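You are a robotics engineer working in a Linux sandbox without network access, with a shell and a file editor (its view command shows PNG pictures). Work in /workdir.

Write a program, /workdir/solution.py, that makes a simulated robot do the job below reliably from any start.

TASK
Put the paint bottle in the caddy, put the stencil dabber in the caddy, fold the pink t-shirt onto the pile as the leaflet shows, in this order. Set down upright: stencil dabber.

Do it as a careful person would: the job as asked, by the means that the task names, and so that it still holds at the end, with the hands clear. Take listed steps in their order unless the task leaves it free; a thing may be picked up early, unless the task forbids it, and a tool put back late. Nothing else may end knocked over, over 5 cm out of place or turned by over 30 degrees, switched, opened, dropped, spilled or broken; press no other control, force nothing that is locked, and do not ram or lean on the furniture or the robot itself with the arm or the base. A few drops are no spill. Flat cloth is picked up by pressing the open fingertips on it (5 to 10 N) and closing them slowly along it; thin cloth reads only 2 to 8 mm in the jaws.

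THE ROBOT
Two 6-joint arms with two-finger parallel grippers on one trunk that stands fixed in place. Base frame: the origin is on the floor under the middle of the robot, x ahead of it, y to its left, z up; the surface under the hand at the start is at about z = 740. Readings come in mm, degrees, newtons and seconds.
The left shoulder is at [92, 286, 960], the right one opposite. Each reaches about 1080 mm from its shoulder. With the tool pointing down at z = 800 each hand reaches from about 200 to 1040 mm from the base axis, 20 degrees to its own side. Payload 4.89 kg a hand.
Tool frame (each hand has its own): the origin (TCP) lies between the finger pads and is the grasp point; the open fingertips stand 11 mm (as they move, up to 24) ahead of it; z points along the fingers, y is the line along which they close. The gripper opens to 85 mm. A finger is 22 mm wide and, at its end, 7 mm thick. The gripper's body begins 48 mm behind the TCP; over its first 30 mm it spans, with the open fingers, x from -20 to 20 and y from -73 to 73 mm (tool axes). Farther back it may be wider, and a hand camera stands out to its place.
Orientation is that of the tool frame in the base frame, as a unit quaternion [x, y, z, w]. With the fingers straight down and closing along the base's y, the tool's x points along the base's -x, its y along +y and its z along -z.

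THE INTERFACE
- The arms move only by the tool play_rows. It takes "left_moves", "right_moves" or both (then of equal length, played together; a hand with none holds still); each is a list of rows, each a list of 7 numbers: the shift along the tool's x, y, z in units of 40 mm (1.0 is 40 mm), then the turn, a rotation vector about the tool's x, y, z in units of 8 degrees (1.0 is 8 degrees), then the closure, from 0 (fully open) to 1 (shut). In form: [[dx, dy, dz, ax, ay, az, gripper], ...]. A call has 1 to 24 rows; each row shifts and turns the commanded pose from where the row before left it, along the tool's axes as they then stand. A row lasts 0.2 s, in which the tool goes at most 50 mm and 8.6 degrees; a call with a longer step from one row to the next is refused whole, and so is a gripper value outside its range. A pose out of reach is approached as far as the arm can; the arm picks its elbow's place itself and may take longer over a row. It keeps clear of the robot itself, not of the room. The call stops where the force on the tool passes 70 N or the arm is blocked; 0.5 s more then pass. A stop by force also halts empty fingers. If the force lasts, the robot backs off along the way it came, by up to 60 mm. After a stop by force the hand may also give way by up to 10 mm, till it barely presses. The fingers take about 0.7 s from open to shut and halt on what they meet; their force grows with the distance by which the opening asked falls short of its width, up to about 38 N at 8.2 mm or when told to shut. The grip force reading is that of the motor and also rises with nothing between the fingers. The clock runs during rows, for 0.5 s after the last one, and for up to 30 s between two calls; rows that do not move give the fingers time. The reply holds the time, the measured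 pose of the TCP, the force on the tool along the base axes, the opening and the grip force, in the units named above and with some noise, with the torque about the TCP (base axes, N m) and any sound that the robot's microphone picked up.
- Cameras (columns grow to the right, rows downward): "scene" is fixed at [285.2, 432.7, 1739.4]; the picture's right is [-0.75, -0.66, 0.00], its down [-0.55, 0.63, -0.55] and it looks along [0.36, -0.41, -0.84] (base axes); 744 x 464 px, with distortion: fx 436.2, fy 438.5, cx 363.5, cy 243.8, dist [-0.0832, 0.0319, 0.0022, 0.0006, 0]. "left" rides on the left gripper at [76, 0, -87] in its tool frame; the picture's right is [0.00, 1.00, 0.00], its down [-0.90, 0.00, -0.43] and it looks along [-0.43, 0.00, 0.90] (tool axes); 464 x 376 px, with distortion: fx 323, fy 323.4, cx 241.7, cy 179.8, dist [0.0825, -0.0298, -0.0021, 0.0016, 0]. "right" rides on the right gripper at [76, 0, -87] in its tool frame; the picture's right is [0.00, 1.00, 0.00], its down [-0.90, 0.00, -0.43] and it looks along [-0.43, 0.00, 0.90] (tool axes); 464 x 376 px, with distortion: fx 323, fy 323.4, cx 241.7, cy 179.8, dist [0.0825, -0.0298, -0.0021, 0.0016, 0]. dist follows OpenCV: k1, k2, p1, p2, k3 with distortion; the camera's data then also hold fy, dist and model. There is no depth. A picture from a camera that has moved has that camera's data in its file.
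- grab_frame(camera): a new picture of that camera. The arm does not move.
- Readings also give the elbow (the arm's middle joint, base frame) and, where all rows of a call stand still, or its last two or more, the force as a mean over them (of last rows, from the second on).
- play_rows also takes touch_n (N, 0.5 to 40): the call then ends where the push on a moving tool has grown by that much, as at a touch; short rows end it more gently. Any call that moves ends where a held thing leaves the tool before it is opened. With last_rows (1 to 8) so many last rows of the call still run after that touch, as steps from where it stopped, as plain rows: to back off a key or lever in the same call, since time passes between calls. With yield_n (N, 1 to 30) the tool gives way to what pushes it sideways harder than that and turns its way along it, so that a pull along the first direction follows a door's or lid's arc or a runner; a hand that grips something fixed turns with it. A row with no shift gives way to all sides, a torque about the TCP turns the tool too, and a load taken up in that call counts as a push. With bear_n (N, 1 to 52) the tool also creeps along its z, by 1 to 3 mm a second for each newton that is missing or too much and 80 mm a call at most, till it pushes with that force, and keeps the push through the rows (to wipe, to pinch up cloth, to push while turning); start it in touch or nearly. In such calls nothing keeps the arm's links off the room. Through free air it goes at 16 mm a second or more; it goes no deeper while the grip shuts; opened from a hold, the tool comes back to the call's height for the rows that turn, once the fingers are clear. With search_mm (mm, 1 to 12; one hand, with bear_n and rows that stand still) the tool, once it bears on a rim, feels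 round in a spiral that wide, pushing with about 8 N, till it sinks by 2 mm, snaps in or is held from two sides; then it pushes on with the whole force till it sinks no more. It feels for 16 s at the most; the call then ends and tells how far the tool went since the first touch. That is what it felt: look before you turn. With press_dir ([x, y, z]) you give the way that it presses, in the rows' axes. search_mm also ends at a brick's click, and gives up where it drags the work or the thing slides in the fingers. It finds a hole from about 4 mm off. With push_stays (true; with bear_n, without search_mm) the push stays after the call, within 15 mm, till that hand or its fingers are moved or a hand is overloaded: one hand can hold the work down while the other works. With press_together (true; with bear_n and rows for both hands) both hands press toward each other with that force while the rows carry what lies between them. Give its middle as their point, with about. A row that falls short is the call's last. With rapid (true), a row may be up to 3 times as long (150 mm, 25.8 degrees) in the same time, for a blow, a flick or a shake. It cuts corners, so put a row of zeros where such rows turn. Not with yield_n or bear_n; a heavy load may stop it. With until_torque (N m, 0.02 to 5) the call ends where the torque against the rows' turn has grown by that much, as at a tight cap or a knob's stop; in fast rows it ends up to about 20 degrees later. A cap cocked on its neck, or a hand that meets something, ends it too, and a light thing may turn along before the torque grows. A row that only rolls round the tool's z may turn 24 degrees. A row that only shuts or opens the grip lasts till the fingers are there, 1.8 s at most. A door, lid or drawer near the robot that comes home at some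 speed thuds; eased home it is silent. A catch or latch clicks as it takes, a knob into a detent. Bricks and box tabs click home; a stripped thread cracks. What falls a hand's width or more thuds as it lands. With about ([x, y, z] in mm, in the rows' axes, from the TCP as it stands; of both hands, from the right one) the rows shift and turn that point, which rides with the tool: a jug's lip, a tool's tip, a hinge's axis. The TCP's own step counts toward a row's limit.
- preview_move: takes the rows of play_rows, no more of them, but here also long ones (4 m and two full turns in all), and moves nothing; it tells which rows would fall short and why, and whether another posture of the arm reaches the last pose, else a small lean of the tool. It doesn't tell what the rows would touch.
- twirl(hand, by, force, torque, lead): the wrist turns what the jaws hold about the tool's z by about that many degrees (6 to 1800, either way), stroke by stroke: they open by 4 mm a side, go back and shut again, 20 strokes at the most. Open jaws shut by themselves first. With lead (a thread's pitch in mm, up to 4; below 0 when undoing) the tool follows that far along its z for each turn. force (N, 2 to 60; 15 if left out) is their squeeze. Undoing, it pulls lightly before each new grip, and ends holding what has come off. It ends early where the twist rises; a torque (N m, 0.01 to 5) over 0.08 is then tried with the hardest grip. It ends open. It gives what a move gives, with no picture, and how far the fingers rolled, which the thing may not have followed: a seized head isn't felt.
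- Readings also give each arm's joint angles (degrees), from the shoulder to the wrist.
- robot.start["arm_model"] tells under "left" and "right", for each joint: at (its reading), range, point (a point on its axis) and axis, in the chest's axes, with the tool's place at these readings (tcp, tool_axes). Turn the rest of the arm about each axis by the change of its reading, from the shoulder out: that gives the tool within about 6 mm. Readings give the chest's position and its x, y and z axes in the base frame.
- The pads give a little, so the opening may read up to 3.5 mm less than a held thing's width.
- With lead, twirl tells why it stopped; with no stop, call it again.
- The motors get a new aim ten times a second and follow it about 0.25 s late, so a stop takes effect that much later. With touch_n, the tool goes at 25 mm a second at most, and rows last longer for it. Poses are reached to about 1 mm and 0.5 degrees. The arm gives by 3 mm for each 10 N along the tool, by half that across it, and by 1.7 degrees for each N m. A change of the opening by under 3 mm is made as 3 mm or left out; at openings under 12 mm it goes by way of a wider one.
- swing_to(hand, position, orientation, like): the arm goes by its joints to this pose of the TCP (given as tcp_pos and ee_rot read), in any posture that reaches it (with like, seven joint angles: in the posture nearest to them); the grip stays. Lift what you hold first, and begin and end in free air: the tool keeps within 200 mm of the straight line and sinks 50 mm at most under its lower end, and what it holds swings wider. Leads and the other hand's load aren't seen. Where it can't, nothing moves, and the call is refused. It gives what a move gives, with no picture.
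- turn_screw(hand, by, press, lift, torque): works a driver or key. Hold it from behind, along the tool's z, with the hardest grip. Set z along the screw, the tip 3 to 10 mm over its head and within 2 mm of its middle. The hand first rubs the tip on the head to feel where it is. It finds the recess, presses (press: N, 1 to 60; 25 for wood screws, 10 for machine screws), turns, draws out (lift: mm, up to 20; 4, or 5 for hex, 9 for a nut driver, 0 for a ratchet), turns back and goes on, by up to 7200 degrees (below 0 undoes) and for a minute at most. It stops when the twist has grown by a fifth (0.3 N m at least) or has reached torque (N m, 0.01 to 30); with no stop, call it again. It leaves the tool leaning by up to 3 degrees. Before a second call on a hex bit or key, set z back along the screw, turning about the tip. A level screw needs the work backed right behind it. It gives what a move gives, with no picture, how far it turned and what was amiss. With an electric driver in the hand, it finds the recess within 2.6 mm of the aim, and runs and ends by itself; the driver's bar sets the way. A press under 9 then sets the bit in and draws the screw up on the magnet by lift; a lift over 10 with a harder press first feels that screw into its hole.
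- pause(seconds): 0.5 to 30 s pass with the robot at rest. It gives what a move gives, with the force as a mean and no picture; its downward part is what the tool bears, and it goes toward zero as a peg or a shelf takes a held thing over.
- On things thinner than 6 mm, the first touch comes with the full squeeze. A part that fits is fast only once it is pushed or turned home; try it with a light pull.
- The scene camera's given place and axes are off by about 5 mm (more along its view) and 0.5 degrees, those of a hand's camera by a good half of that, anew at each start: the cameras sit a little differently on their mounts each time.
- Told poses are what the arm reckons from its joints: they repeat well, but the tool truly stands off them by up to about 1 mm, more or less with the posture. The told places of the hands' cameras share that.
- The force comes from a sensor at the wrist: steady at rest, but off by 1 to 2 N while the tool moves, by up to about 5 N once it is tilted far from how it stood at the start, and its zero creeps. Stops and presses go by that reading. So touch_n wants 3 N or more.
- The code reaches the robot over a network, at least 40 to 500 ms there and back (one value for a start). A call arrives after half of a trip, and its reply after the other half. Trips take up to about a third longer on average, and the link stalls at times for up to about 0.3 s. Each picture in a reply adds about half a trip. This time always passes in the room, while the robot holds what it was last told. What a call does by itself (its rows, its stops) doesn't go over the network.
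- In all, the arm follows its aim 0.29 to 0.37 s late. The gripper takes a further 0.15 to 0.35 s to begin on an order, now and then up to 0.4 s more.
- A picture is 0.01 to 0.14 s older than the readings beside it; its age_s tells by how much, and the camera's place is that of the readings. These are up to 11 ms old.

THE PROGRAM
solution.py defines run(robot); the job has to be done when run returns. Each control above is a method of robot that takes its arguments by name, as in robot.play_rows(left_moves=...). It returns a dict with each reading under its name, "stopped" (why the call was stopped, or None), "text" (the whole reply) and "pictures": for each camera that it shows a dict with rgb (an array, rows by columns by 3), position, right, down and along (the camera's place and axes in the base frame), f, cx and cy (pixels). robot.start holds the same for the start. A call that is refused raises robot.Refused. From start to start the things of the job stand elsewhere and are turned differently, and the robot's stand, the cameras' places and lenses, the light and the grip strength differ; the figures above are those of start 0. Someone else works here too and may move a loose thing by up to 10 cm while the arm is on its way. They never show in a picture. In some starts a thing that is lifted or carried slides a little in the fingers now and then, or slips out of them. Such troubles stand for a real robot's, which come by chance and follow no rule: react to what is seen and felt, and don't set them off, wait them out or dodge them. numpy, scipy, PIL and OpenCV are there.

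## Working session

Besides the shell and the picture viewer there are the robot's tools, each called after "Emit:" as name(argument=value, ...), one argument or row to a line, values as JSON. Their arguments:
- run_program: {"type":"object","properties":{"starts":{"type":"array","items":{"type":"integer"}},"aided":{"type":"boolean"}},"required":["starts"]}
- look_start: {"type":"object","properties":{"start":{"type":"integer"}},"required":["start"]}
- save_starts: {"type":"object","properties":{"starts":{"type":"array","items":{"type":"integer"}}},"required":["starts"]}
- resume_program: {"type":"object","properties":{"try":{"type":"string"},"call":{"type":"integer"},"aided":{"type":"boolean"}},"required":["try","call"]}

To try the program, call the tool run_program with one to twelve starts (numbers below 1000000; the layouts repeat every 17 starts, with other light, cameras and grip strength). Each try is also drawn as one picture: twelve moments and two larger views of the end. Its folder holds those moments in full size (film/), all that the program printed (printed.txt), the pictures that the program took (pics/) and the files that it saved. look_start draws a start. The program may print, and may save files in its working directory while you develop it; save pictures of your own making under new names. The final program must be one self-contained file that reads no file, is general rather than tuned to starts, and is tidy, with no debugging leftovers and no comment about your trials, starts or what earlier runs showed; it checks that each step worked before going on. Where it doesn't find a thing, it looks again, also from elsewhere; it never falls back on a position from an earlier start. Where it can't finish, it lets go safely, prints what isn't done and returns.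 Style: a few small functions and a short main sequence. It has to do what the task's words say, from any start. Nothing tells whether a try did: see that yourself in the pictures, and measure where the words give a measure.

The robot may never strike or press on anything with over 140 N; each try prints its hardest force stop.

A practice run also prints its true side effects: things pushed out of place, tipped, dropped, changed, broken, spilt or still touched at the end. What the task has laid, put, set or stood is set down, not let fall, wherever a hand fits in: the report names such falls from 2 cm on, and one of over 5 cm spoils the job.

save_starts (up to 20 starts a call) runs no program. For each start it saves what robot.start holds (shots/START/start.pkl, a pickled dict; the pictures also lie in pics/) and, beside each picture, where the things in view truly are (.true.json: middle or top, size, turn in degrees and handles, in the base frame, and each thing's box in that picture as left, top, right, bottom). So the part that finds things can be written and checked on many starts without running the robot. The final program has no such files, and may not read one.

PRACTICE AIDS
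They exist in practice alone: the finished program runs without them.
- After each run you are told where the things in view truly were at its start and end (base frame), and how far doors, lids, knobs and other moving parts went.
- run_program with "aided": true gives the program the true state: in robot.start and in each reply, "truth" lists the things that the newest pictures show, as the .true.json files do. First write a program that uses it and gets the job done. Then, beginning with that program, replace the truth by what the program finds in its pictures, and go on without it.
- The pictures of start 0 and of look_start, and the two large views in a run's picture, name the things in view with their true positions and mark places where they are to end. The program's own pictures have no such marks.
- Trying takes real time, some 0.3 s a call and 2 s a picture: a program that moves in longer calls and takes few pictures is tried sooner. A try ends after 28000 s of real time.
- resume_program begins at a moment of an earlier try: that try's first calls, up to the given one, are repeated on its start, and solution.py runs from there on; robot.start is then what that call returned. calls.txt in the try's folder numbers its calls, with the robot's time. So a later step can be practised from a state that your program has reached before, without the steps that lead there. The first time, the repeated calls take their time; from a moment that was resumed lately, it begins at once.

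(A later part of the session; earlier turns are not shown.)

```bash
cd /workdir/dev; cat p2_see.py p3_stow.py p5_main.py
```

```text
# ---------------------------------------------------------------- seeing

class View:
    """A new picture of a hand camera, with a mask for each colour and one for what the hand itself hides."""

    def __init__(self, rig, hand):
        picture = rig.robot.grab_frame(camera=hand)["pictures"][hand]
        self.told = np.array(picture["position"]), np.array([picture["right"], picture["down"], picture["along"]]).T
        self.lens = np.array([[picture["f"], 0, picture["cx"]], [0, picture["fy"], picture["cy"]], [0, 0, 1]])
        self.distortion, self.size = np.array(picture["dist"], float), picture["rgb"].shape[:2]
        self.mount(np.zeros(6))
        position, axes = rig.pose(hand)
        self.hidden = self.silhouette([position + part @ axes.T for part in finger_shapes(rig.gap(hand)) + rig.load[hand]])
        self.hidden[:3] = self.hidden[-3:] = self.hidden[:, :3] = self.hidden[:, -3:] = True
        self.masks = {name: mask & ~self.hidden for name, mask in colour_masks(picture["rgb"]).items()}
        self.mount(rig.trim[hand])

    def mount(self, trim):
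        eye, axes = self.told
        self.eye, self.axes = eye + axes @ trim[:3], axes @ Rotation.from_rotvec(np.radians(trim[3:])).as_matrix()

    def pixels(self, points):
        seen = (points - self.eye) @ self.axes
        rays = np.clip(seen / np.maximum(seen[:, 2:], 1), -1.5, 1.5)
        rays[:, 2] = 1
        return cv2.projectPoints(rays, np.zeros(3), np.zeros(3), self.lens, self.distortion)[0][:, 0]

    def points(self, pixels, height):
        """Where these pixels lie, if they are so high over the table."""
        flat = cv2.undistortPoints(np.array(pixels, float).reshape(-1, 1, 2), self.lens, self.distortion)[:, 0]
        rays = np.c_[flat, np.ones(len(flat))] @ self.axes.T
        return self.eye + rays * (TABLE + height - self.eye[2]) / np.minimum(rays[:, 2:], -1e-3)

    def silhouette(self, parts):
        mask = np.zeros(self.size, np.uint8)
        for part in parts:
            cv2.fillConvexPoly(mask, cv2.convexHull((self.pixels(part) * 8).astype(np.int32)), 1, shift=3)
        return mask > 0

    def blobs(self, colour, least):
        """The patches of a colour with at least so many pixels, largest first."""
        _, labels, stats, _ = cv2.connectedComponentsWithStats(morph(self.masks[colour], cv2.MORPH_OPEN, 3).astype(np.uint8))
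        return [labels == k for k in 1 + np.argsort(-stats[1:, 4]) if stats[k, 4] >= least]

    def rim(self, colour):
        """The pixels along the free outline of the largest patch of a colour."""
        for blob in self.blobs(colour, 1500)[:1]:
            line = np.vstack(cv2.findContours(blob.astype(np.uint8), cv2.RETR_EXTERNAL, cv2.CHAIN_APPROX_NONE)[0])[:, 0]
            return line[~morph(self.hidden, cv2.MORPH_DILATE, 7)[line[:, 1], line[:, 0]]]
        return np.zeros((0, 2))


def morph(mask, operation, size):
    return cv2.morphologyEx(mask.astype(np.uint8), operation, np.ones((size, size), np.uint8)) > 0


def finger_shapes(gap):
    inner, tip = gap / 2, 26 - 12 * (gap / OPEN) ** 2.5
    pad = [(x, y, z) for x in (-14, 14) for y, z in ((inner - 3, tip), (inner + 11, tip), (inner + 24, tip - 30), (inner - 3, -45))]
    link = [(x, y, z) for x in (-20, 20) for y, z in ((inner + 30, tip - 45), (75, -55), (inner, -55))]
    return [np.array(pad + link) * [1, side, 1] for side in (1, -1)]


def colour_masks(rgb):
    """Sorts the pixels by their logarithmic tint; the two small things are told by how they differ from the table."""
    r, g, b = np.moveaxis(np.log(cv2.GaussianBlur(rgb.astype(np.float32), (0, 0), 0.8) + 1), -1, 0)
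    red, blue = r - g, b - g
    wood = (red - blue > 0.25) & (red > 0.1) & (blue < -0.06)
    pink = (red + blue > 0.26) & (blue > -0.06) & (red > 0.17) & (r > 4.25)
    lighter, redder, bluer = (x - np.median(x[wood] if wood.any() else x) for x in (g, red, blue))
    caddy = (blue - red > 0.3) & (blue > 0.1) & (red < -0.18)
    dull = (lighter < 0.3) & (bluer > 0.13) & (redder > -0.45) & (redder + bluer < 0.13)
    return {"wood": wood, "pink": pink, "caddy": caddy,
            "floor": (np.abs(red - blue) < 0.25) & (red + blue < 0.26) & (red > -0.08),
            "green": (red < -0.08) & (blue < 0.1 * red - 0.02),
            "foam": dull, "label": dull & (bluer - redder > 0.52),
            "paint bottle": (lighter > 0.25) & (redder < -0.12) & (redder > -0.42) & (bluer > 0.09) & (redder + bluer < 0.05),
            "stencil dabber": morph((bluer < 0.2 * lighter - 0.115) & (redder > -0.3) & (lighter > -0.6), cv2.MORPH_CLOSE, 7)}


def look(rig, hand, target, height, yaw=0.0, tilt=0.0):
    """A view of a place from so high over the table; the camera tilts further where the arm is too short."""
    for tilt in np.arange(tilt, 50, 4):
        axes = tool(yaw, tilt - 25.5)
        eye = Frame(target, yaw)(-height * np.tan(np.radians(tilt)), 0, height)
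        position = eye - axes @ [76, 0, -87]
        if in_reach(hand, position, axes):
            break
    rig.travel(hand, position, axes)
    return View(rig, hand)


def outline(views, colour, height):
    rims = [(view, view.rim(colour)) for view in views]
    return np.vstack([np.zeros((0, 3))] + [view.points(rim, height) for view, rim in rims if len(rim)])


def distances(points, polygon):
    sides = np.roll(polygon, -1, axis=0) - polygon
    offsets = points[:, None] - polygon
    along = np.clip((offsets * sides).sum(-1) / (sides * sides).sum(-1), 0, 1)
    return np.linalg.norm(offsets - along[..., None] * sides, axis=-1).min(1)


def fit_outline(points, polygon, guess, scales=(30, 8, 2)):
    """The frame that lays the polygon on the points, and the share of them that it explains."""
    pose = [*guess.origin[:2], guess.yaw]
    for scale in scales:
        pose = least_squares(lambda p: distances(Frame(p, p[2]).local(points[::2]), polygon), pose,
                             loss="cauchy", f_scale=scale, x_scale=[1, 1, 0.2]).x
    frame = Frame(pose, pose[2])
    return frame, np.mean(distances(frame.local(points), polygon) < 5)


def bounding_box(points, yaw):
    """The smallest rectangle round the points: its middle, headed near yaw, its length and its width."""
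    frame = Frame(points.mean(0), yaw)
    middle, (length, width), angle = cv2.minAreaRect(frame.local(points).astype(np.float32))
    quarters = round(angle / 90)
    length, width = (width, length) if quarters % 2 else (length, width)
    return Frame(frame(*middle), yaw + angle - 90 * quarters), length, width


# ---------------------------------------------------------------- the bottle and the dabber

Thing = namedtuple("Thing", "name dark_part profile grip_height grip_width")  # the profile lists (height, radius)
Sighting = namedtuple("Sighting", "frame upright score")
BOTTLE = Thing("paint bottle", "label", [(0, 17.5), (58, 17.5), (67, 11.5), (84, 11.5)], 52, 35)
DABBER = Thing("stencil dabber", "foam", [(0, 20), (18, 20), (19, 8), (37, 8), (42, 13), (51, 13), (56, 8)], 46, 25.5)
CADDY = Thing("caddy", None, None, None, None)
CADDY_INSIDE, CADDY_FLOOR, CADDY_RIM = np.array([65.0, 40.0]), 4.0, 35.0
SEARCH = [(600, 160), (820, 160), (600, -60), (600, 380), (820, 380), (820, -60), (440, 160)]


def shapes(thing, upright):
    """Convex parts in the thing's own frame; a lying one points along u, with its foot at the origin."""
    if thing is CADDY:
        return [np.array([(i * u, j * v, z) for i in (1, -1) for j in (1, -1)
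                          for u, v in ((70, 38), (68, 43), (63, 45)) for z in (0, CADDY_RIM)], float)]
    around = np.radians(np.arange(0, 360, 24))
    rings = [np.c_[r * np.cos(around), r * np.sin(around), np.full(len(around), z)] for z, r in thing.profile]
    if not upright:
        rings = [ring[:, [2, 1, 0]] + thing.profile[0][1] * UP for ring in rings]
    return [np.vstack(pair) for pair in zip(rings, rings[1:])]


def match(view, blob, parts, frame, free):
    """How well a shape at this frame covers a patch, from 0 to 1, and its area. The free pixels may fill it too."""
    model = view.silhouette([frame.origin + part @ frame.axes.T for part in parts]) & ~view.hidden
    return np.count_nonzero(model & (blob | free)) / np.count_nonzero(model | blob), np.count_nonzero(model)


def sight(view, thing):
    """Where the view shows the thing, standing or lying, or None. Only the caddy may be partly hidden."""
    if thing is CADDY:
        free, stances = view.masks[BOTTLE.name] | view.masks[DABBER.name] | view.masks["foam"], [(True, range(0, 180, 20))]
    else:
        free, stances = morph(view.masks[thing.dark_part] | view.masks[thing.name], cv2.MORPH_CLOSE, 5), [(True, [0]), (False, range(0, 360, 20))]
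    border, found = morph(view.hidden, cv2.MORPH_DILATE, 3), []
    for blob in view.blobs(thing.name, 150)[:5]:
        for upright, yaws in stances if thing is CADDY or np.count_nonzero(blob & border) < 5 else ():
            parts = shapes(thing, upright)
            middle = np.vstack(parts[-2:] if thing is BOTTLE else parts).mean(0)
            centre = view.points(np.argwhere(blob).mean(0)[::-1], middle[2])[0]

            def placed(pose):
                return Frame(Frame(centre[:2] + pose[:2], pose[2])(-middle[0]), pose[2])

            def misfit(pose):
                return -match(view, blob, parts, placed(pose), free)[0]

            first = min((np.array([0.0, 0.0, yaw]) for yaw in yaws), key=misfit)
            if misfit(first) < -0.35:
                best = minimize(misfit, first, method="Nelder-Mead", options={
                    "initial_simplex": first + np.vstack([np.zeros(3), np.diag([8, 8, 10])]), "xatol": 0.4, "fatol": 0.01})
                share, area = match(view, blob, parts, placed(best.x), free)
                if share > (0.66 if upright else 0.76):
                    found.append(Sighting(placed(best.x), upright, share + 0.2 * np.log(area) + 0.06 * upright))
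    return max(found, key=lambda seen: seen.score, default=None)


def find(rig, thing, last=None):
    """Looks where the thing was last seen, then all over the table, and confirms it from straight above."""
    for place in ([last.origin] if last else []) + SEARCH:
        for height in (400, 320, 320):
            seen = sight(look(rig, "left", Frame(place)(35), height), thing)
            if not seen:
                break
            if height < 400 and np.linalg.norm(seen.frame.origin - place) < 20:
                return seen
            place = seen.frame.origin
    raise Trouble(f"the {thing.name} was not found")


def lean_for(places, height):
    """The least lean with which the left hand reaches all these frames."""
    return next((lean for lean in range(0, 40, 3)
                 if all(in_reach("left", place(0, 0, height), tool(place.yaw, lean)) for place in places)), 40)


def outward(point):
    return Frame(point, heading(point - SHOULDER["left"]))


def pick(rig, thing, place, lean):
    """Takes a standing thing from above, looking again on the way down. Tells whether it is held."""
    axes = tool(place.yaw, lean)
    rig.rise(190, "left")
    for height in (200, 113):
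        before = (height - 95) * np.tan(np.radians(lean))
        rig.must(f"the {thing.name}", left=[(place(-before, 0, height), axes, OPEN), (), ()])
        seen = sight(View(rig, "left"), thing)
        if not seen or not seen.upright or np.linalg.norm(seen.frame.origin - place.origin) > 15:
            return False
        place = seen.frame
    narrowed = [(place(0, 0, 113), None, thing.grip_width + 24), (), (place(0, 0, thing.grip_height),)]
    if rig.move(5, touch=7, left=narrowed):
        rig.grip(left=SHUT)
    return holds(rig)


def holds(rig):
    return rig.aim["left"][2] < 1 and rig.gap("left") > 14


def set_down(rig, place, axes, height):
    """Lowers what the left hand holds till it stands, lets go and lifts clear."""
    rig.move(20, left=[(place(0, 0, height + 22), axes)])
    rig.move(4, touch=4, left=[(place(0, 0, height - 12),)])
    rig.grip(left=rig.gap("left") + 14)
    rig.rise(150, "left")


def carry(rig, thing, caddy, spot, lean):
    """Takes the held thing low over the table to a spot in the caddy and sets it down there."""
    height = thing.grip_height + 68
    rig.move(20, left=[(np.r_[rig.pose("left")[0][:2], TABLE + height],)])
    for _ in range(3):
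        place = outward(caddy(spot))
        if not holds(rig) or not rig.move(24, left=[(place(0, 0, height), tool(place.yaw, lean)), (), ()]):
            return
        view = View(rig, "left")
        clear = ~morph(view.hidden | view.masks[BOTTLE.name], cv2.MORPH_DILATE, 25)
        expected, blue = view.silhouette([caddy.origin + shapes(CADDY, True)[0] @ caddy.axes.T]), view.masks["caddy"]
        if np.count_nonzero(clear & expected & blue) > 0.8 * np.count_nonzero(clear & (expected | blue)):
            return set_down(rig, place, tool(place.yaw, lean), thing.grip_height + CADDY_FLOOR)
        caddy = facing(find(rig, CADDY, caddy).frame, caddy.yaw)
    raise Trouble("the caddy would not stay in place")


def facing(frame, yaw):
    """The frame, turned half round if that brings its heading nearer to yaw."""
    return Frame(frame.origin, yaw + (frame.yaw - yaw + 90) % 180 - 90)


def free_spot(rig):
    """The place well in reach, headed outward, that has most bare table round it."""
    view = look(rig, "left", (700, 280), 480)
    bare = morph(view.masks["wood"], cv2.MORPH_CLOSE, 9) & ~morph(view.masks[DABBER.name], cv2.MORPH_OPEN, 7) & ~view.hidden
    room = cv2.distanceTransform(bare.astype(np.uint8), cv2.DIST_L2, 3).ravel()
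    places = view.points(np.argwhere(np.ones(view.size))[:, ::-1], 0)
    handy = np.abs(np.linalg.norm((places - SHOULDER["left"])[:, :2], axis=1) - 640) < 140
    return outward(places[np.argmax(room * handy)])


def take_lying(rig, thing, lying, along, lean):
    """Takes and lifts a fallen thing so far from its foot, the fingers leaning toward it. Returns their heading, or None."""
    place, width = outward(lying(along + 14 * np.tan(np.radians(lean)))), 2 * np.interp(along, *zip(*thing.profile))
    yaw = place.yaw + np.clip((lying.yaw - place.yaw) % 360 - 180, -145, 145)
    axes = tool(yaw, lean) if lean else reaching("left", [place(0, 0, 130)], yaw)
    rig.travel("left", place(-100, 0, 200), tool(place.yaw))
    rig.must(f"the {thing.name}", left=[(place(-50, 0, 180), axes), (place(0, 0, 130), None, width + 18), (), ()])
    rig.move(5, touch=5, left=[(place(0, 0, 15),)])
    if rig.pose("left")[0][2] < TABLE + 40:
        rig.move(left=[(rig.pose("left")[0] + 3 * UP,)])
        rig.grip(left=SHUT)
    if abs(rig.gap("left") - width) > 2.2:
        rig.grip(left=width + 18)
    rig.move(20, left=[(place(0, 0, 125),)])
    return yaw if holds(rig) else None


def stand_up(rig, thing, lying, along):
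    """Lays a fallen thing on a free spot with its foot outward, takes it again aslant and stands it there."""
    spot = free_spot(rig)
    yaw = take_lying(rig, thing, lying, along, 0)
    if yaw is None:
        return lying
    axes, place = turn(UP, spot.yaw - yaw) @ rig.aim["left"][1], Frame(spot(70 - along))
    rig.move(24, left=[(place(0, 0, 135), axes)])
    set_down(rig, place, axes, 28)
    seen = find(rig, thing, spot)
    if not seen.upright and take_lying(rig, thing, seen.frame, thing.grip_height - 4, 38) is not None:
        upright = tool(spot.yaw + 135, -52)
        rig.move(24, left=[(spot(0, 0, 150), tool(spot.yaw + 65)), (spot(0, 0, 110), upright)])
        set_down(rig, spot, upright, thing.grip_height + 7)
        rig.move(left=[(spot(0, 0, 200), tool(spot.yaw + 65), OPEN)])
    return spot


def stow(rig, thing, other, known):
    """Stands the thing in the caddy, in the end that leaves most room for the other one."""
    rig.park("right")
    for attempt in range(8):
        for each in (CADDY, other, thing):
            seen = find(rig, each, known.get(each.name))
            known[each.name] = seen.frame
        caddy, neighbour = known[CADDY.name], known[other.name].origin
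        inside = caddy.local(seen.frame.origin)
        if seen.upright and np.all(np.abs(inside) < CADDY_INSIDE - 12) and (thing is DABBER or abs(inside[0]) > 15):
            return
        if not seen.upright:
            known[thing.name] = stand_up(rig, thing, seen.frame, (thing.grip_height - 4, 10)[attempt % 2])
            continue
        spot = -31 * np.sign(caddy.local(neighbour)[0] or 1)
        wall = caddy(*np.clip(inside, -CADDY_INSIDE, CADDY_INSIDE))
        nearest = min((neighbour, wall) if np.any(np.abs(inside) > CADDY_INSIDE) else (neighbour,),
                      key=lambda point: np.linalg.norm(point - seen.frame.origin)) - seen.frame.origin
        place = outward(seen.frame.origin)
        if np.linalg.norm(nearest) < 110:
            place = facing(Frame(place.origin, heading(nearest)), place.yaw)
        lean = lean_for([place, outward(caddy(spot))], 130)
        if pick(rig, thing, place, lean):
            rig.load["left"] = [(part * [1.15, 1.15, 1] - thing.grip_height * UP) @ rig.pose("left")[1] for part in shapes(thing, True)]
            carry(rig, thing, caddy, spot, lean)
            known[thing.name], rig.load["left"] = Frame(rig.pose("left")[0]), []
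        rig.grip(left=max(rig.aim["left"][2], 50))
    raise Trouble(f"the {thing.name} would not stand in the caddy")


# ---------------------------------------------------------------- the job

def let_go(rig):
    """Lowers whatever is still held till it touches, opens the hands and lifts them clear."""
    holding = [hand for hand in HANDS if rig.aim[hand][2] < 1 and rig.gap(hand) > 0.8]
    if holding:
        rig.move(10, touch=5, **{hand: [(np.r_[rig.pose(hand)[0][:2], TABLE + 28],)] for hand in holding})
        rig.grip(**{hand: rig.gap(hand) + 25 for hand in holding})
    rig.rise(190, *HANDS)


def run(robot):
    rig, known = Rig(robot), {}
    steps = [("put the paint bottle in the caddy", lambda: stow(rig, BOTTLE, DABBER, known)),
             ("put the stencil dabber in the caddy", lambda: stow(rig, DABBER, BOTTLE, known)),
             ("fold the pink t-shirt onto the pile", lambda: fold_shirt(rig, known[CADDY.name]))]
    for number, (_, step) in enumerate(steps):
        try:
            step()
        except (Trouble, robot.Refused) as trouble:
            let_go(rig)
            print(f"Not done: {'; '.join(name for name, _ in steps[number:])} ({trouble}).")
            return
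    print("Done.")
```

```bash
cd /workdir; ls runs/055_start0 runs/055_start0/film runs/055_start0/pics | head -120; cat runs/055_start0/printed.txt; grep -n "pat\]" runs/055_start*/log.txt | cut -c1-200 | head -60; diff dev/p4_hang.bak dev/p4_fold.py | head -80
```

```text
runs/055_start0:
calls.txt
film
film.png
log.txt
p08.png
pics
printed.txt
s01.png
s02.png
s03.png
s04.png
solution.py
store.pkl
t05.png
t06.png
t07.png

runs/055_start0/film:
00_0s.png
01_20s.png
02_42s.png
03_59s.png
04_78s.png
05_101s.png
06_120s.png
07_156s.png
08_187s.png
09_222s.png
10_287s.png
11_332s.png

runs/055_start0/pics:
000_left.json
000_left.png
000_right.json
000_right.png
000_scene.json
000_scene.png
003_left.json
003_left.png
006_left.json
006_left.png
008_left.json
008_left.png
010_left.json
010_left.png
013_left.json
013_left.png
015_left.json
015_left.png
017_left.json
017_left.png
020_left.json
020_left.png
026_left.json
026_left.png
036_left.json
036_left.png
039_left.json
039_left.png
041_left.json
041_left.png
043_left.json
043_left.png
046_left.json
046_left.png
048_left.json
048_left.png
050_left.json
050_left.png
053_left.json
053_left.png
055_left.json
055_left.png
057_left.json
057_left.png
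060_left.json
060_left.png
062_left.json
062_left.png
064_left.json
064_left.png
067_left.json
067_left.png
071_left.json
071_left.png
074_left.json
074_left.png
076_left.json
076_left.png
078_left.json
078_left.png
081_left.json
081_left.png
083_left.json
083_left.png
085_left.json
085_left.png
088_left.json
088_left.png
094_left.json
094_left.png
104_left.json
104_left.png
107_left.json
107_left.png
109_left.json
109_left.png
111_left.json
111_left.png
113_left.json
113_left.png
116_left.json
116_left.png
120_right.json
120_right.png
122_right.json
122_right.png
125_right.json
Not done: fold the pink t-shirt onto the pile (the hands stopped short of the creases).
runs/055_start0/log.txt:46:[pat] c167 t=239 real=358 | l [739, -51, 929] F=-0.5 gap=0.0 | r [743, -210, 930] F=-1.3 gap=0.0
runs/055_start0/log.txt:47:[pat] c173 t=261 real=438 | l [421, 380, 1060] F=0.0 gap=84.8 | r [772, -50, 930] F=-1.5 gap=0.0
runs/055_start0/log.txt:59:[pat] c211 t=329 real=691 | l [538, -82, 930] F=0.6 gap=22.4 | r [542, -203, 931] F=-1.3 gap=22.1
runs/055_start1/log.txt:46:[pat] c179 t=255 real=404 | l [640, -5, 930] F=0.4 gap=0.0 | r [640, -164, 930] F=0.1 gap=0.0
runs/055_start1/log.txt:47:[pat] c185 t=277 real=487 | l [420, 379, 1062] F=0.7 gap=85.3 | r [675, -4, 931] F=-0.5 gap=0.0
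runs/055_start1/log.txt:59:[pat] c230 t=344 real=770 | l [431, -38, 929] F=0.2 gap=22.3 | r [435, -162, 930] F=-0.3 gap=22.0
runs/055_start1/log.txt:60:[pat] c233 t=352 real=799 | l [617, -9, 930] F=0.4 gap=0.0 | r [622, -164, 930] F=-0.3 gap=0.0
runs/055_start1/log.txt:73:[pat] c280 t=452 real=1322 | l [420, 379, 1062] F=0.6 gap=85.3 | r [505, -534, 929] F=0.0 gap=29.5
runs/055_start10/log.txt:42:[pat] c150 t=239 real=409 | l [738, -52, 929] F=-0.6 gap=0.0 | r [739, -210, 930] F=-0.2 gap=0.0
runs/055_start10/log.txt:43:[pat] c156 t=262 real=500 | l [421, 380, 1061] F=-0.6 gap=85.2 | r [773, -52, 930] F=-0.1 gap=0.0
runs/055_start10/log.txt:55:[pat] c194 t=335 real=763 | l [542, -79, 929] F=-3.1 gap=23.2 | r [547, -204, 930] F=2.1 gap=23.6
runs/055_start10/log.txt:56:[pat] c197 t=343 real=790 | l [729, -52, 929] F=-0.7 gap=0.0 | r [732, -207, 930] F=-0.2 gap=0.0
runs/055_start10/log.txt:69:[pat] c236 t=449 real=1269 | l [420, 379, 1061] F=-0.4 gap=85.2 | r [716, -632, 931] F=0.2 gap=30.0
runs/055_start11/log.txt:42:[pat] c149 t=210 real=364 | l [745, -45, 929] F=0.0 gap=0.0 | r [742, -205, 929] F=-0.6 gap=0.0
runs/055_start11/log.txt:43:[pat] c155 t=233 real=446 | l [421, 381, 1060] F=0.4 gap=85.0 | r [780, -44, 929] F=0.3 gap=0.0
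runs/055_start11/log.txt:55:[pat] c192 t=297 real=698 | l [540, -69, 929] F=-1.6 gap=22.6 | r [539, -192, 931] F=1.8 gap=23.0
runs/055_start11/log.txt:56:[pat] c195 t=304 real=725 | l [727, -49, 930] F=-0.6 gap=0.0 | r [724, -203, 930] F=0.5 gap=0.0
runs/055_start11/log.txt:69:[pat] c233 t=398 real=1208 | l [422, 380, 1060] F=-0.2 gap=84.6 | r [597, -605, 930] F=0.0 gap=30.0
runs/055_start12/log.txt:48:[pat] c170 t=300 real=552 | l [786, -55, 928] F=-0.4 gap=0.0 | r [790, -215, 929] F=0.0 gap=0.0
runs/055_start12/log.txt:49:[pat] c176 t=324 real=642 | l [419, 379, 1061] F=0.1 gap=85.2 | r [821, -54, 930] F=0.5 gap=0.0
runs/055_start12/log.txt:61:[pat] c215 t=400 real=886 | l [589, -87, 930] F=-2.0 gap=22.0 | r [592, -209, 931] F=1.9 gap=22.0
runs/055_start13/log.txt:45:[pat] c161 t=301 real=496 | l [689, -72, 929] F=0.2 gap=0.0 | r [686, -230, 930] F=0.3 gap=0.0
runs/055_start13/log.txt:46:[pat] c167 t=326 real=596 | l [419, 379, 1062] F=0.7 gap=85.2 | r [724, -71, 930] F=0.7 gap=0.0
runs/055_start13/log.txt:58:[pat] c211 t=410 real=870 | l [483, -91, 930] F=5.2 gap=23.2 | r [485, -214, 930] F=-3.4 gap=23.2
runs/055_start14/log.txt:51:[pat] c177 t=304 real=591 | l [737, -51, 930] F=-0.2 gap=0.0 | r [741, -215, 931] F=-0.3 gap=0.0
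runs/055_start14/log.txt:52:[pat] c183 t=328 real=670 | l [419, 379, 1058] F=0.1 gap=84.8 | r [772, -50, 930] F=-0.8 gap=0.0
runs/055_start14/log.txt:64:[pat] c220 t=400 real=906 | l [533, -81, 930] F=-2.5 gap=24.0 | r [540, -209, 931] F=1.9 gap=24.0
runs/055_start14/log.txt:65:[pat] c223 t=409 real=934 | l [718, -44, 930] F=0.1 gap=0.0 | r [728, -206, 930] F=-0.5 gap=0.0
runs/055_start14/log.txt:78:[pat] c261 t=515 real=1378 | l [420, 380, 1060] F=0.5 gap=85.1 | r [654, -742, 930] F=0.1 gap=29.4
runs/055_start16/log.txt:42:[pat] c152 t=222 real=414 | l [791, -46, 930] F=0.1 gap=0.0 | r [790, -202, 930] F=-0.2 gap=0.0
runs/055_start16/log.txt:43:[pat] c158 t=245 real=507 | l [421, 381, 1062] F=1.0 gap=84.8 | r [826, -44, 930] F=-0.3 gap=0.0
runs/055_start16/log.txt:55:[pat] c198 t=312 real=761 | l [588, -70, 930] F=0.5 gap=22.4 | r [588, -195, 930] F=-0.3 gap=22.8
runs/055_start16/log.txt:56:[pat] c201 t=320 real=786 | l [775, -45, 930] F=0.7 gap=0.0 | r [775, -202, 929] F=-0.3 gap=0.0
runs/055_start16/log.txt:69:[pat] c239 t=416 real=1263 | l [421, 380, 1059] F=1.1 gap=85.3 | r [730, -617, 930] F=-0.2 gap=30.0
runs/055_start2/log.txt:45:[pat] c160 t=231 real=392 | l [741, -54, 930] F=0.1 gap=0.0 | r [741, -210, 930] F=-0.3 gap=0.0
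runs/055_start2/log.txt:46:[pat] c166 t=253 real=480 | l [420, 380, 1061] F=-0.1 gap=85.3 | r [775, -53, 930] F=0.0 gap=0.0
runs/055_start2/log.txt:58:[pat] c204 t=319 real=748 | l [539, -82, 931] F=3.5 gap=23.0 | r [538, -204, 930] F=-3.7 gap=22.7
runs/055_start3/log.txt:45:[pat] c158 t=225 real=399 | l [788, -50, 930] F=-0.7 gap=0.0 | r [789, -208, 930] F=-0.2 gap=0.0
runs/055_start3/log.txt:46:[pat] c164 t=247 real=495 | l [419, 378, 1061] F=-0.7 gap=85.3 | r [826, -50, 930] F=-0.7 gap=0.0
runs/055_start3/log.txt:59:[pat] c210 t=322 real=805 | l [589, -75, 930] F=4.2 gap=23.2 | r [588, -200, 930] F=-5.5 gap=22.4
runs/055_start6/log.txt:42:[pat] c161 t=261 real=504 | l [640, -65, 930] F=0.4 gap=0.0 | r [641, -226, 930] F=-0.3 gap=0.0
runs/055_start6/log.txt:43:[pat] c167 t=284 real=585 | l [421, 380, 1059] F=0.4 gap=84.7 | r [675, -65, 931] F=-0.2 gap=0.0
runs/055_start6/log.txt:55:[pat] c214 t=358 real=820 | l [435, -96, 929] F=-1.2 gap=23.3 | r [436, -221, 930] F=1.0 gap=23.3
runs/055_start6/log.txt:56:[pat] c217 t=366 real=844 | l [622, -71, 930] F=-0.1 gap=0.0 | r [623, -228, 930] F=-0.2 gap=0.0
runs/055_start6/log.txt:69:[pat] c263 t=469 real=1363 | l [420, 380, 1060] F=0.2 gap=85.1 | r [583, -628, 930] F=-0.9 gap=30.0
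runs/055_start8/log.txt:45:[pat] c158 t=234 real=414 | l [789, -32, 930] F=-0.4 gap=0.0 | r [788, -194, 930] F=-0.6 gap=0.0
runs/055_start8/log.txt:46:[pat] c164 t=257 real=502 | l [419, 378, 1061] F=0.5 gap=85.2 | r [824, -30, 930] F=-0.7 gap=0.0
runs/055_start8/log.txt:58:[pat] c202 t=322 real=740 | l [590, -58, 930] F=3.0 gap=23.6 | r [588, -183, 929] F=-4.0 gap=22.0
runs/055_start8/log.txt:59:[pat] c205 t=330 real=764 | l [778, -35, 929] F=-0.2 gap=0.0 | r [775, -193, 930] F=-0.4 gap=0.0
runs/055_start8/log.txt:72:[pat] c243 t=429 real=1228 | l [419, 379, 1061] F=0.4 gap=84.8 | r [734, -664, 930] F=-0.9 gap=30.0
19c19
< PILE_TOP = 42.0
---
> PILE_TOP, BEHIND_PILE = 42.0, (218, 0, 148)
265c265,266
<     turns = {"right": (splay, 0), "left": (np.clip(splay - 20, -25, -10), 180)}
---
>     """Two hands keep their cameras outward; the right one alone is turned over, which leaves its wrist room for towing."""
>     turns = {"right": (splay, 0 if "left" in spots else 180), "left": (np.clip(splay - 20, -25, -10), 180)}
321c322,323
<         return {hand: [on_tips(brink(u, v, z), edge_tools(brink, spots, tilt, splay)[hand]) for u, z, tilt in curve(points, count)]
---
>         path = list(curve(count, *[((u, z), tilt) for u, z, tilt in points]))
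>         return {hand: [on_tips(brink(u, v, z), edge_tools(brink, spots, tilt, splay)[hand]) for (u, z), tilt in path]
343a346,347
>     if polygon[:, 0].max() > FOLDED_LENGTH + 50:
>         raise Trouble("the hem did not stay on the collar")
376c380,381
<     lay_on_pile(rig, brink, pile, pitch, splay, hang + 2 - polygon[:, 0].max() / 2)
---
>     tow(rig, brink, pile, pitch, splay)
>     roll_back(rig, pile, splay, hang + 2 - polygon[:, 0].max() / 2)
380,401c385,414
< def glide(rig, position, axes):
<     """Takes the right hand to a pose without a jerk, so that what hangs from it does not swing."""
<     start, first, _ = rig.aim["right"]
<     spin = Rotation.from_matrix(axes @ first.T).as_rotvec()
<     rig.must("the pile", right=[(start + k * (position - start), Rotation.from_rotvec(k * spin).as_matrix() @ first)
<                                 for k, _ in curve([(0, 0), (1, 0)], 22)])
< 
< 
< def lay_on_pile(rig, brink, pile, pitch, splay, end):
<     """Lets the held shirt hang, turns it round and draws it over the pile till the fingers are at this u."""
<     def way(frame, count, roll, *points):
<         return [on_tips(frame(u, 0, z), edge_tool(frame, tilt, -splay if roll else splay, roll)) for u, z, tilt in curve(points, count)]
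< 
<     rig.must("the lift", right=way(brink, 20, 0, (-4, 6, pitch), (25, 110, max(pitch, 65)), (90, 215, 85), (120, 275, 90)))
<     top = next((tilt for tilt in range(85, 40, -5) if in_reach("right", *way(pile, 1, 180, (0, 0, 0), (160, 275, tilt))[0][:2])), 40)
<     behind = way(pile, 1, 180, (0, 0, 0), (160, 275, top))[0]
<     glide(rig, (rig.aim["right"][0] + behind[0]) / 2 + 12 * UP, tool())
<     glide(rig, *behind[:2])
<     for last in range(40, 80, 5):
<         laying = way(pile, 22, 180, (160, 275, top), (152, 220, top), (70, 207, max(last, min(top, 75))), (0, 167, max(last, 62)),
<                      (-47, 107, max(last, 50)), (end + 18, 72, last + 4), (end, 57, last))
<         if rig.reaches(right=laying + [(laying[-1][0] + pile(-36, 0, 26) - pile(),)]):
---
> def towing(splay, count, *knots):
>     """The right hand's way through knots (place, heading, pitch), pitched further where the arm is too short."""
>     way = []
>     for place, yaw, pitch in curve(count, *knots):
>         poses = [on_tips(place, edge_tool(Frame(place, yaw), pitch + more, splay, 180)) for more in range(25)]
>         way.append(next((pose for pose in poses if in_reach("right", *pose[:2])), poses[-1]))
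>     return way
> 
> 
> def tow(rig, brink, pile, pitch, splay):
>     """Tows the shirt by its fold across the pile till its open end drops behind it. Hanging free, it would pleat."""
>     ahead, back = brink.yaw, pile.yaw + 180
>     lifted = brink(50, 0, 140), ahead, 78
>     rig.must("the lift", right=towing(splay, 10, (brink(-4, 0, 6), ahead, pitch), (brink(15, 0, 90), ahead, max(pitch, 62)), lifted))
>     rig.must("the pile", right=towing(
>         splay, 64, lifted, (brink(65, -45, 143), ahead + 45, 83), (brink(110, -110, 145), ahead + 95, 85),
>         (pile(-30, 150, 148), back - 82, 85), (pile(-20, 10, 165), back - 82, 85), (pile(10, -36, 170), back - 50, 87),
>         (pile(70, -24, 165), back - 4, 94), (pile(170, -2, 150), back, 118), (pile(*BEHIND_PILE), back, 126)))
>     if rig.gap("right") < 2.5:
>         raise Trouble("the folded shirt slipped from the fingers")
> 
> 
> def roll_back(rig, pile, splay, end):
>     """Draws the shirt back over the pile's far edge, which turns it face up, and lets go with the fingers at this u."""
>     away = pile(-36, 0, 26) - pile()
>     for last in range(140, 100, -5):
>         path = [(BEHIND_PILE[::2], 126), ((170, 150), 116), ((115, 152), 108), ((60, 162), 110), ((10, 165), 118),
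>                 ((-35, 125), min(130, last)), ((end + 14, 74), last - 4), ((end, 57), last)]
>         laying = towing(splay, 34, *[(pile(u, 0, z), pile.yaw + 180, pitch) for (u, z), pitch in path])
>         if rig.reaches(right=laying[3::2] + [(laying[-1][0] + away,)]):
404,405c417,418
<     rig.move(4, right=[(laying[-1][0] + 12 * pile.axes[:, 0],), ()])  # straightens the fold, whose corners trail
<     back_off(rig, pile(-36, 0, 26) - pile(), 26, "right")
---
```

```bash
cd /workdir; for s in 1 6 8 10 11 14 16; do echo "=== $s"; tail -14 runs/055_start$s/log.txt | grep -E "pile|H |RESULT|cloth|take_end" | cut -c1-230; done; cat dev/v8.py; cat dev/H; cat dev/wit.py; cat dev/v12.py; cat dev/R
```

```text
=== 1
  cloth [369.5, -93.9] 1.8 size 219.7 188.7 own [[211, -24, 5], [208, 26, 4], [116, -53, 15], [122, 64, 6], [208, -2, 2]] top 30
  pile [576.0, -447.9] 20.8 err [-2.0, -0.9] -70.0
[take_end (46, -11) hang 28] c260 t=392 real=921 | l [420, 379, 1062] F=0.5 gap=85.3 | r [382, -89, 767] F=2.3 gap=6.1
    H towed own [[161, 36, 2], [157, -9, 2], [228, 56, 66], [226, -59, 57], [176, 10, 2]] top 179
  RESULT centre [-4.9, -4.7] yaw 0.9 size 226.6 179.8 range [[-118.3, 107.3], [-95.6, 85.5]] own [[99, 31, 48], [96, -33, 49], [4, 56, 55], [11, -66, 55], [101, -4, 51]] top 81
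  RESULT centre [-5.5, -2.6] yaw 0.3 size 226.7 181.3 range [[-118.7, 106.4], [-93.0, 88.5]] own [[98, 31, 48], [95, -33, 50], [5, 57, 51], [10, -67, 55], [99, -1, 53]] top 69
=== 6
  cloth [369.9, -148.3] -1.0 size 224.1 191.3 own [[213, -23, 4], [197, 38, 6], [127, -54, 14], [120, 53, 10], [212, -9, 2]] top 27
  pile [671.7, -560.8] 6.5 err [-2.3, -0.8] -84.0
[take_end (46, -11) hang 29] c245 t=408 real=953 | l [419, 380, 1060] F=0.0 gap=85.1 | r [383, -144, 767] F=4.0 gap=4.1
    H towed own [[156, 23, 2], [178, -37, 7], [222, 49, 49], [225, -56, 60], [168, 4, 2]] top 175
  RESULT centre [-5.5, 0.1] yaw 0.1 size 229.8 183.7 range [[-120.4, 108.4], [-91.2, 91.3]] own [[97, 33, 47], [85, -30, 52], [17, 55, 53], [8, -59, 55], [103, 2, 43]] top 75
  RESULT centre [-6.1, 0.2] yaw -0.5 size 229.3 184.1 range [[-120.7, 107.1], [-92.0, 92.0]] own [[97, 33, 46], [85, -30, 51], [17, 55, 51], [5, -60, 55], [100, 4, 43]] top 68
=== 8
  cloth [521.8, -113.1] 0.0 size 219.3 190.1 own [[207, -25, 5], [207, 30, 5], [109, -55, 11], [122, 59, 7], [208, 6, 2]] top 28
  pile [807.6, -581.5] 18.2 err [-2.4, -1.5] -72.0
[take_end (42, 3) hang 29] c225 t=370 real=873 | l [419, 379, 1061] F=0.5 gap=84.8 | r [532, -114, 766] F=-1.9 gap=6.0
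    H towed own [[171, 42, 4], [154, 2, 1], [233, 55, 71], [221, -54, 56], [172, 4, 2]] top 178
  RESULT centre [-0.9, 0.4] yaw 1.9 size 226.4 190.9 range [[-113.6, 110.5], [-94.9, 97.3]] own [[94, 47, 48], [96, -13, 50], [1, 54, 66], [18, -61, 58], [105, -10, 50]] top 82
  RESULT centre [-3.1, 0.6] yaw 1.8 size 226.1 191.1 range [[-115.5, 109.6], [-95.5, 97.8]] own [[94, 47, 48], [95, -13, 50], [-1, 54, 61], [17, -62, 56], [103, -9, 50]] top 74
=== 10
  cloth [469.5, -131.6] 0.4 size 222.0 185.9 own [[207, -23, 5], [206, 20, 4], [124, -53, 15], [117, 58, 11], [210, 2, 2]] top 29
  pile [795.5, -554.1] 14.2 err [-2.5, -1.1] -76.0
[take_end (42, 3) hang 30] c218 t=388 real=916 | l [420, 379, 1061] F=-0.5 gap=85.2 | r [482, -133, 767] F=-0.7 gap=5.2
    H towed own [[169, 43, 4], [156, -1, 2], [226, 58, 57], [216, -54, 56], [171, 12, 2]] top 178
  RESULT centre [-3.4, 4.0] yaw -1.0 size 228.3 189.4 range [[-117.6, 110.4], [-91.8, 97.2]] own [[93, 46, 49], [92, -17, 49], [15, 60, 51], [16, -59, 59], [106, -5, 46]] top 73
  RESULT centre [-4.1, 2.8] yaw -0.6 size 227.4 189.8 range [[-117.3, 109.1], [-92.7, 96.7]] own [[93, 46, 48], [93, -18, 49], [16, 60, 51], [15, -60, 56], [103, -2, 46]] top 67
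=== 11
  cloth [469.8, -121.5] -1.5 size 221.5 186.0 own [[209, -23, 4], [212, 24, 5], [123, -58, 15], [121, 59, 9], [210, 0, 2]] top 29
  pile [673.4, -524.1] 16.3 err [-1.6, -0.1] -74.0
[take_end (42, 3) hang 31] c215 t=340 real=825 | l [422, 380, 1060] F=-0.2 gap=84.6 | r [485, -123, 767] F=6.9 gap=3.9
    H towed own [[172, 36, 2], [157, -2, 2], [230, 61, 59], [224, -56, 60], [180, 7, 2]] top 180
  RESULT centre [-0.9, 0.6] yaw 1.1 size 225.7 188.5 range [[-113.8, 111.1], [-92.1, 96.2]] own [[96, 41, 49], [97, -21, 49], [18, 62, 53], [18, -62, 57], [105, -6, 45]] top 74
  RESULT centre [-1.6, 1.1] yaw 0.8 size 225.0 188.9 range [[-114.0, 110.5], [-92.4, 96.5]] own [[96, 41, 48], [96, -22, 49], [18, 62, 52], [17, -63, 56], [104, -3, 47]] top 68
=== 14
  cloth [472.4, -138.2] 1.2 size 219.8 193.0 own [[204, -42, 6], [211, 16, 5], [124, -50, 16], [123, 60, 8], [210, 8, 2]] top 27
  pile [748.3, -682.4] 1.9 err [-1.7, -1.4] -89.0
[take_end (42, 3) hang 28] c243 t=453 real=1057 | l [420, 380, 1060] F=0.0 gap=85.1 | r [483, -139, 767] F=2.9 gap=5.1
    H towed own [[164, 52, 5], [146, 4, 2], [223, 56, 49], [217, -55, 50], [162, 1, 2]] top 173
  RESULT centre [-1.8, 2.3] yaw 1.5 size 227.9 195.4 range [[-115.3, 111.6], [-94.1, 101.4]] own [[94, 53, 48], [99, -9, 50], [20, 58, 56], [21, -59, 59], [106, -8, 52]] top 76
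  RESULT centre [-2.6, 0.8] yaw 1.9 size 227.0 196.9 range [[-115.7, 110.8], [-95.0, 100.5]] own [[93, 54, 48], [99, -10, 49], [20, 58, 53], [20, -60, 57], [105, -8, 51]] top 69
=== 16
  cloth [521.0, -126.0] -0.1 size 218.8 191.0 own [[211, -24, 4], [211, 21, 4], [104, -64, 11], [117, 62, 8], [208, 2, 2]] top 28
  pile [815.3, -545.6] 9.9 err [-1.7, -0.6] -80.0
[take_end (42, 3) hang 30] c221 t=357 real=864 | l [421, 380, 1059] F=1.5 gap=85.3 | r [533, -128, 768] F=1.3 gap=4.8
    H towed own [[156, 32, 2], [156, -7, 1], [235, 62, 75], [231, -56, 61], [182, 4, 2]] top 179
  RESULT centre [-0.4, 1.9] yaw 1.1 size 224.9 180.7 range [[-112.5, 111.6], [-88.3, 92.3]] own [[99, 34, 48], [99, -25, 50], [-5, 63, 62], [13, -64, 56], [104, -5, 45]] top 78
  RESULT centre [-1.3, 1.8] yaw 0.6 size 227.1 180.4 range [[-114.7, 110.5], [-87.9, 92.4]] own [[99, 34, 48], [99, -25, 50], [-5, 62, 58], [12, -63, 56], [103, -4, 47]] top 71
_pile = [None]
_wrap("find_pile", lambda r, rig, *a: _pile.__setitem__(0, r))
_wrap("tow", lambda r, rig, *a: log("    H towed", own(_pile[0])))
#!/usr/bin/env python3
import sys,glob,re,ast,cv2,numpy as np
ims=[]
for d in sorted(glob.glob(f'/workdir/runs/{sys.argv[1]}_start*'),key=lambda d:int(d.split('start')[-1])):
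    L=open(d+'/log.txt').read().splitlines(); s=d.split('start')[-1]; o=[]
    for l in L:
        if 'H pats' in l: o.append('pats'+l[-1])
        elif l.startswith('    H') and len(sys.argv)>2:
            c=ast.literal_eval(re.search(r'own (.*) top',l)[1]); o.append(f"{l.split()[1]} {c[0]}{c[1]} n{c[4][0]}".replace(' ',''))
        if '!!' in l or 'Not done' in l or 'Error' in l: o.append(l[:130])
    r=[l for l in L if 'RESULT' in l]
    if r:
        c=ast.literal_eval(re.search(r'own (.*) top',r[-1])[1])
        o.append('\n      '+re.sub(r'\.\d','',r[-1].split(' own')[0][9:]).replace(', ',',')+f' hem {c[0]}{c[1]} '.replace(', ',',')+r[-1][-6:])
    print(s,*o)
    e=sorted(glob.glob(d+'/e[0-9]*.png'))
    if e:
        im=cv2.imread(e[-1]); cv2.putText(im,s,(3,16),0,0.6,(0,255,255),2); ims.append(im)
while len(ims)%6: ims.append(ims[0]*0)
cv2.imwrite('/tmp/m.png',np.vstack([np.hstack(ims[k:k+6]) for k in range(0,len(ims),6)]))
CASES = {3: dict(packet=Frame([519.1,-132.1], -1.1), hang=31, pitch=42, splay=3, pile=Frame([819.4,-627.9], -20.7), trim=[2.02, 0.2, -0.38, -0.07, 0.16, 0.06], length=219.6),
         13: dict(packet=Frame([417.5,-150.8], -0.9), hang=30, pitch=46, splay=-11, pile=Frame([744.2,-562.6], 4.3), trim=[0.43, -3.5, -2.84, -0.33, 0.03, -0.04], length=219.8),
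         8: dict(packet=Frame([521.6,-111.8], 0.3), hang=29, pitch=42, splay=3, pile=Frame([807.5,-581.2], 18.2), trim=[-3.54, -1.57, -2.85, -0.13, -0.26, 0.19], length=224.3)}
def case(r):
    rig = resumed(r); pos = rig.pose("right")[0]
    c = min(CASES.values(), key=lambda c: np.linalg.norm(c["packet"](13)[:2] - pos[:2])); rig.trim["right"] = np.array(c["trim"])
    rig.robot.grab_frame(camera="scene")
    return rig, Frame(c["packet"](c["hang"]), c["packet"].yaw), c["pile"], c["pitch"], c["splay"], c["hang"] + 2 - c["length"] / 2
def aim_left(rig, target, yaw, dist=330, down=15):
    for d in range(dist, 800, 20):
        eye = Frame(target, yaw)(-d, 0, target[2] - TABLE + d * np.tan(np.radians(down))); axes = tool(yaw, 90 - down - 25.5); pos = eye - axes @ [76, 0, -87]
        if in_reach("left", pos + [25, -25, 0], axes): break
    rig.travel("left", pos, axes)
_shots = []
def witness(rig, F, tag=""):
    v = rig.robot.grab_frame(camera="left")["pictures"]["left"]["rgb"][:, :, ::-1]
    _shots.append(cv2.resize(v[::-1, ::-1][CROP[0]:CROP[1], CROP[2]:CROP[3]], None, fx=CROP[4], fy=CROP[4], interpolation=cv2.INTER_CUBIC)); log("    w", tag, own(F))
    S = _shots + [_shots[0] * 0] * (-len(_shots) % 5)
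    cv2.imwrite("w01.png", np.vstack([np.hstack(S[k:k + 5]) for k in range(0, len(S), 5)]))
CROP = (110, 250, 130, 310, 2.2)
def edge_tools(brink, spots, pitch, splay):
    return {"right": edge_tool(brink, pitch, splay, 180)}
def variant(r):
    rig = resumed(r); pos = rig.pose("right")[0]
    c = CASES[K]; rig.trim["right"] = np.array(c["trim"]); rig.robot.grab_frame(camera="scene")
    brink, pile, end = Frame(c["packet"](c["hang"]), c["packet"].yaw), c["pile"], c["hang"] + 2 - c["length"] / 2
    pitch, splay = take_end(rig, brink, {"right": 0}, c["hang"])
    tow(rig, brink, pile, pitch, splay, end)
K = 3
def tow(rig, brink, pile, pitch, splay, end):
    def way(count, *knots):
        return [on_tips(np.array([x, y, z]), edge_tool(Frame((0, 0), yaw), tilt, splay, 180)) for x, y, z, yaw, tilt in curve([(*place, yaw, tilt) for place, yaw, tilt in knots], count)]
    def show(w, *cuts):
        for a, b in zip((0,) + cuts, cuts):
            rig.must("x", right=w[a:b]); witness(rig, pile, np.round((w[b-1][0] + TIP * w[b-1][1][:, 2] - pile.origin) @ pile.axes))
    b, p = brink.yaw, pile.yaw + 180
    top = 126
    rig.must("the lift", right=[on_tips(brink(u, 0, z), edge_tool(brink, tilt, splay, 180)) for u, z, tilt in curve([(-4, 6, pitch), (15, 90, max(pitch, 62)), (50, 140, 78)], 10)])
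    aim_left(rig, pile(60, 0, 80), pile.yaw - 70, 520)
    show(way(54, (brink(50, 0, 140), b, 78), (brink(65, -45, 143), b + 45, 83), (brink(110, -110, 145), b + 95, 85), (pile(-30, 150, 148), p - 82, 85), (pile(-20, 10, 165), p - 82, 85),
             (pile(10, -36, 170), p - 50, 87), (pile(70, -24, 165), p - 4, 94), (pile(170, -2, 150), p, 118)), 54)
    for u in (195, 205, 215, 225):
        rig.move(5, right=way(1, (pile(0), 0, 0), (pile(u, 0, 148), p, 126))); witness(rig, pile, u)
    show(way(34, (pile(225, 0, 148), p, 126), (pile(170, 0, 150), p, 116), (pile(115, 0, 152), p, 108), (pile(60, 0, 162), p, 110), (pile(10, 0, 165), p, 118), (pile(-35, 0, 125), p, 130), (pile(end + 14, 0, 74), p, 136), (pile(end, 0, 57), p, 140)), 9, 13, 16, 19, 22, 25, 34)
    rig.move(4, right=way(1, (pile(0), 0, 0), (pile(u, 0, 174), p, 116))); witness(rig, pile, u)
    snap(rig, ("right",))
    show(way(30, (pile(172, 0, 174), p, 116), (pile(130, 0, 186), p, 112), (pile(60, 0, 193), p, 112), (pile(10, 0, 186), p, 118), (pile(-35, 0, 135), p, 130), (pile(end + 14, 0, 74), p, 136), (pile(end, 0, 57), p, 140)), 8, 11, 14, 17, 20, 23, 30)
    rig.move(4, right=[(rig.aim["right"][0] + 4 * pile.axes[:, 0],), ()]); witness(rig, pile)
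    back_off(rig, pile(-36, 0, 26) - pile(), 26, "right"); witness(rig, pile); rig.park("left")
    _end(rig, pile)
#!/bin/bash
# R : log + pictures of the newest run
cd /workdir; d=$(ls -d runs/* | tail -1); echo $d; sed -e 's/, /,/g' -e 's/ | l .*| r/ r/' $d/log.txt | cut -c1-200
python3 - <<P
import cv2,numpy as np,glob
A=[cv2.imread(f) for f in sorted(glob.glob('$d/[efp][0-9]*.png'))]; A=[cv2.resize(a,None,fx=380/a.shape[0],fy=380/a.shape[0],interpolation=cv2.INTER_CUBIC)[:380] for a in A]
rows=[np.hstack(A)]+[cv2.resize(cv2.imread(f),None,fx=${1:-0.7},fy=${1:-0.7},interpolation=cv2.INTER_AREA) for f in glob.glob('$d/w01.png')]; W=max(r.shape[1] for r in rows)
cv2.imwrite('/tmp/m.png',np.vstack([np.pad(r,((0,0),(0,W-r.shape[1]),(0,0))) for r in rows]))
P
```

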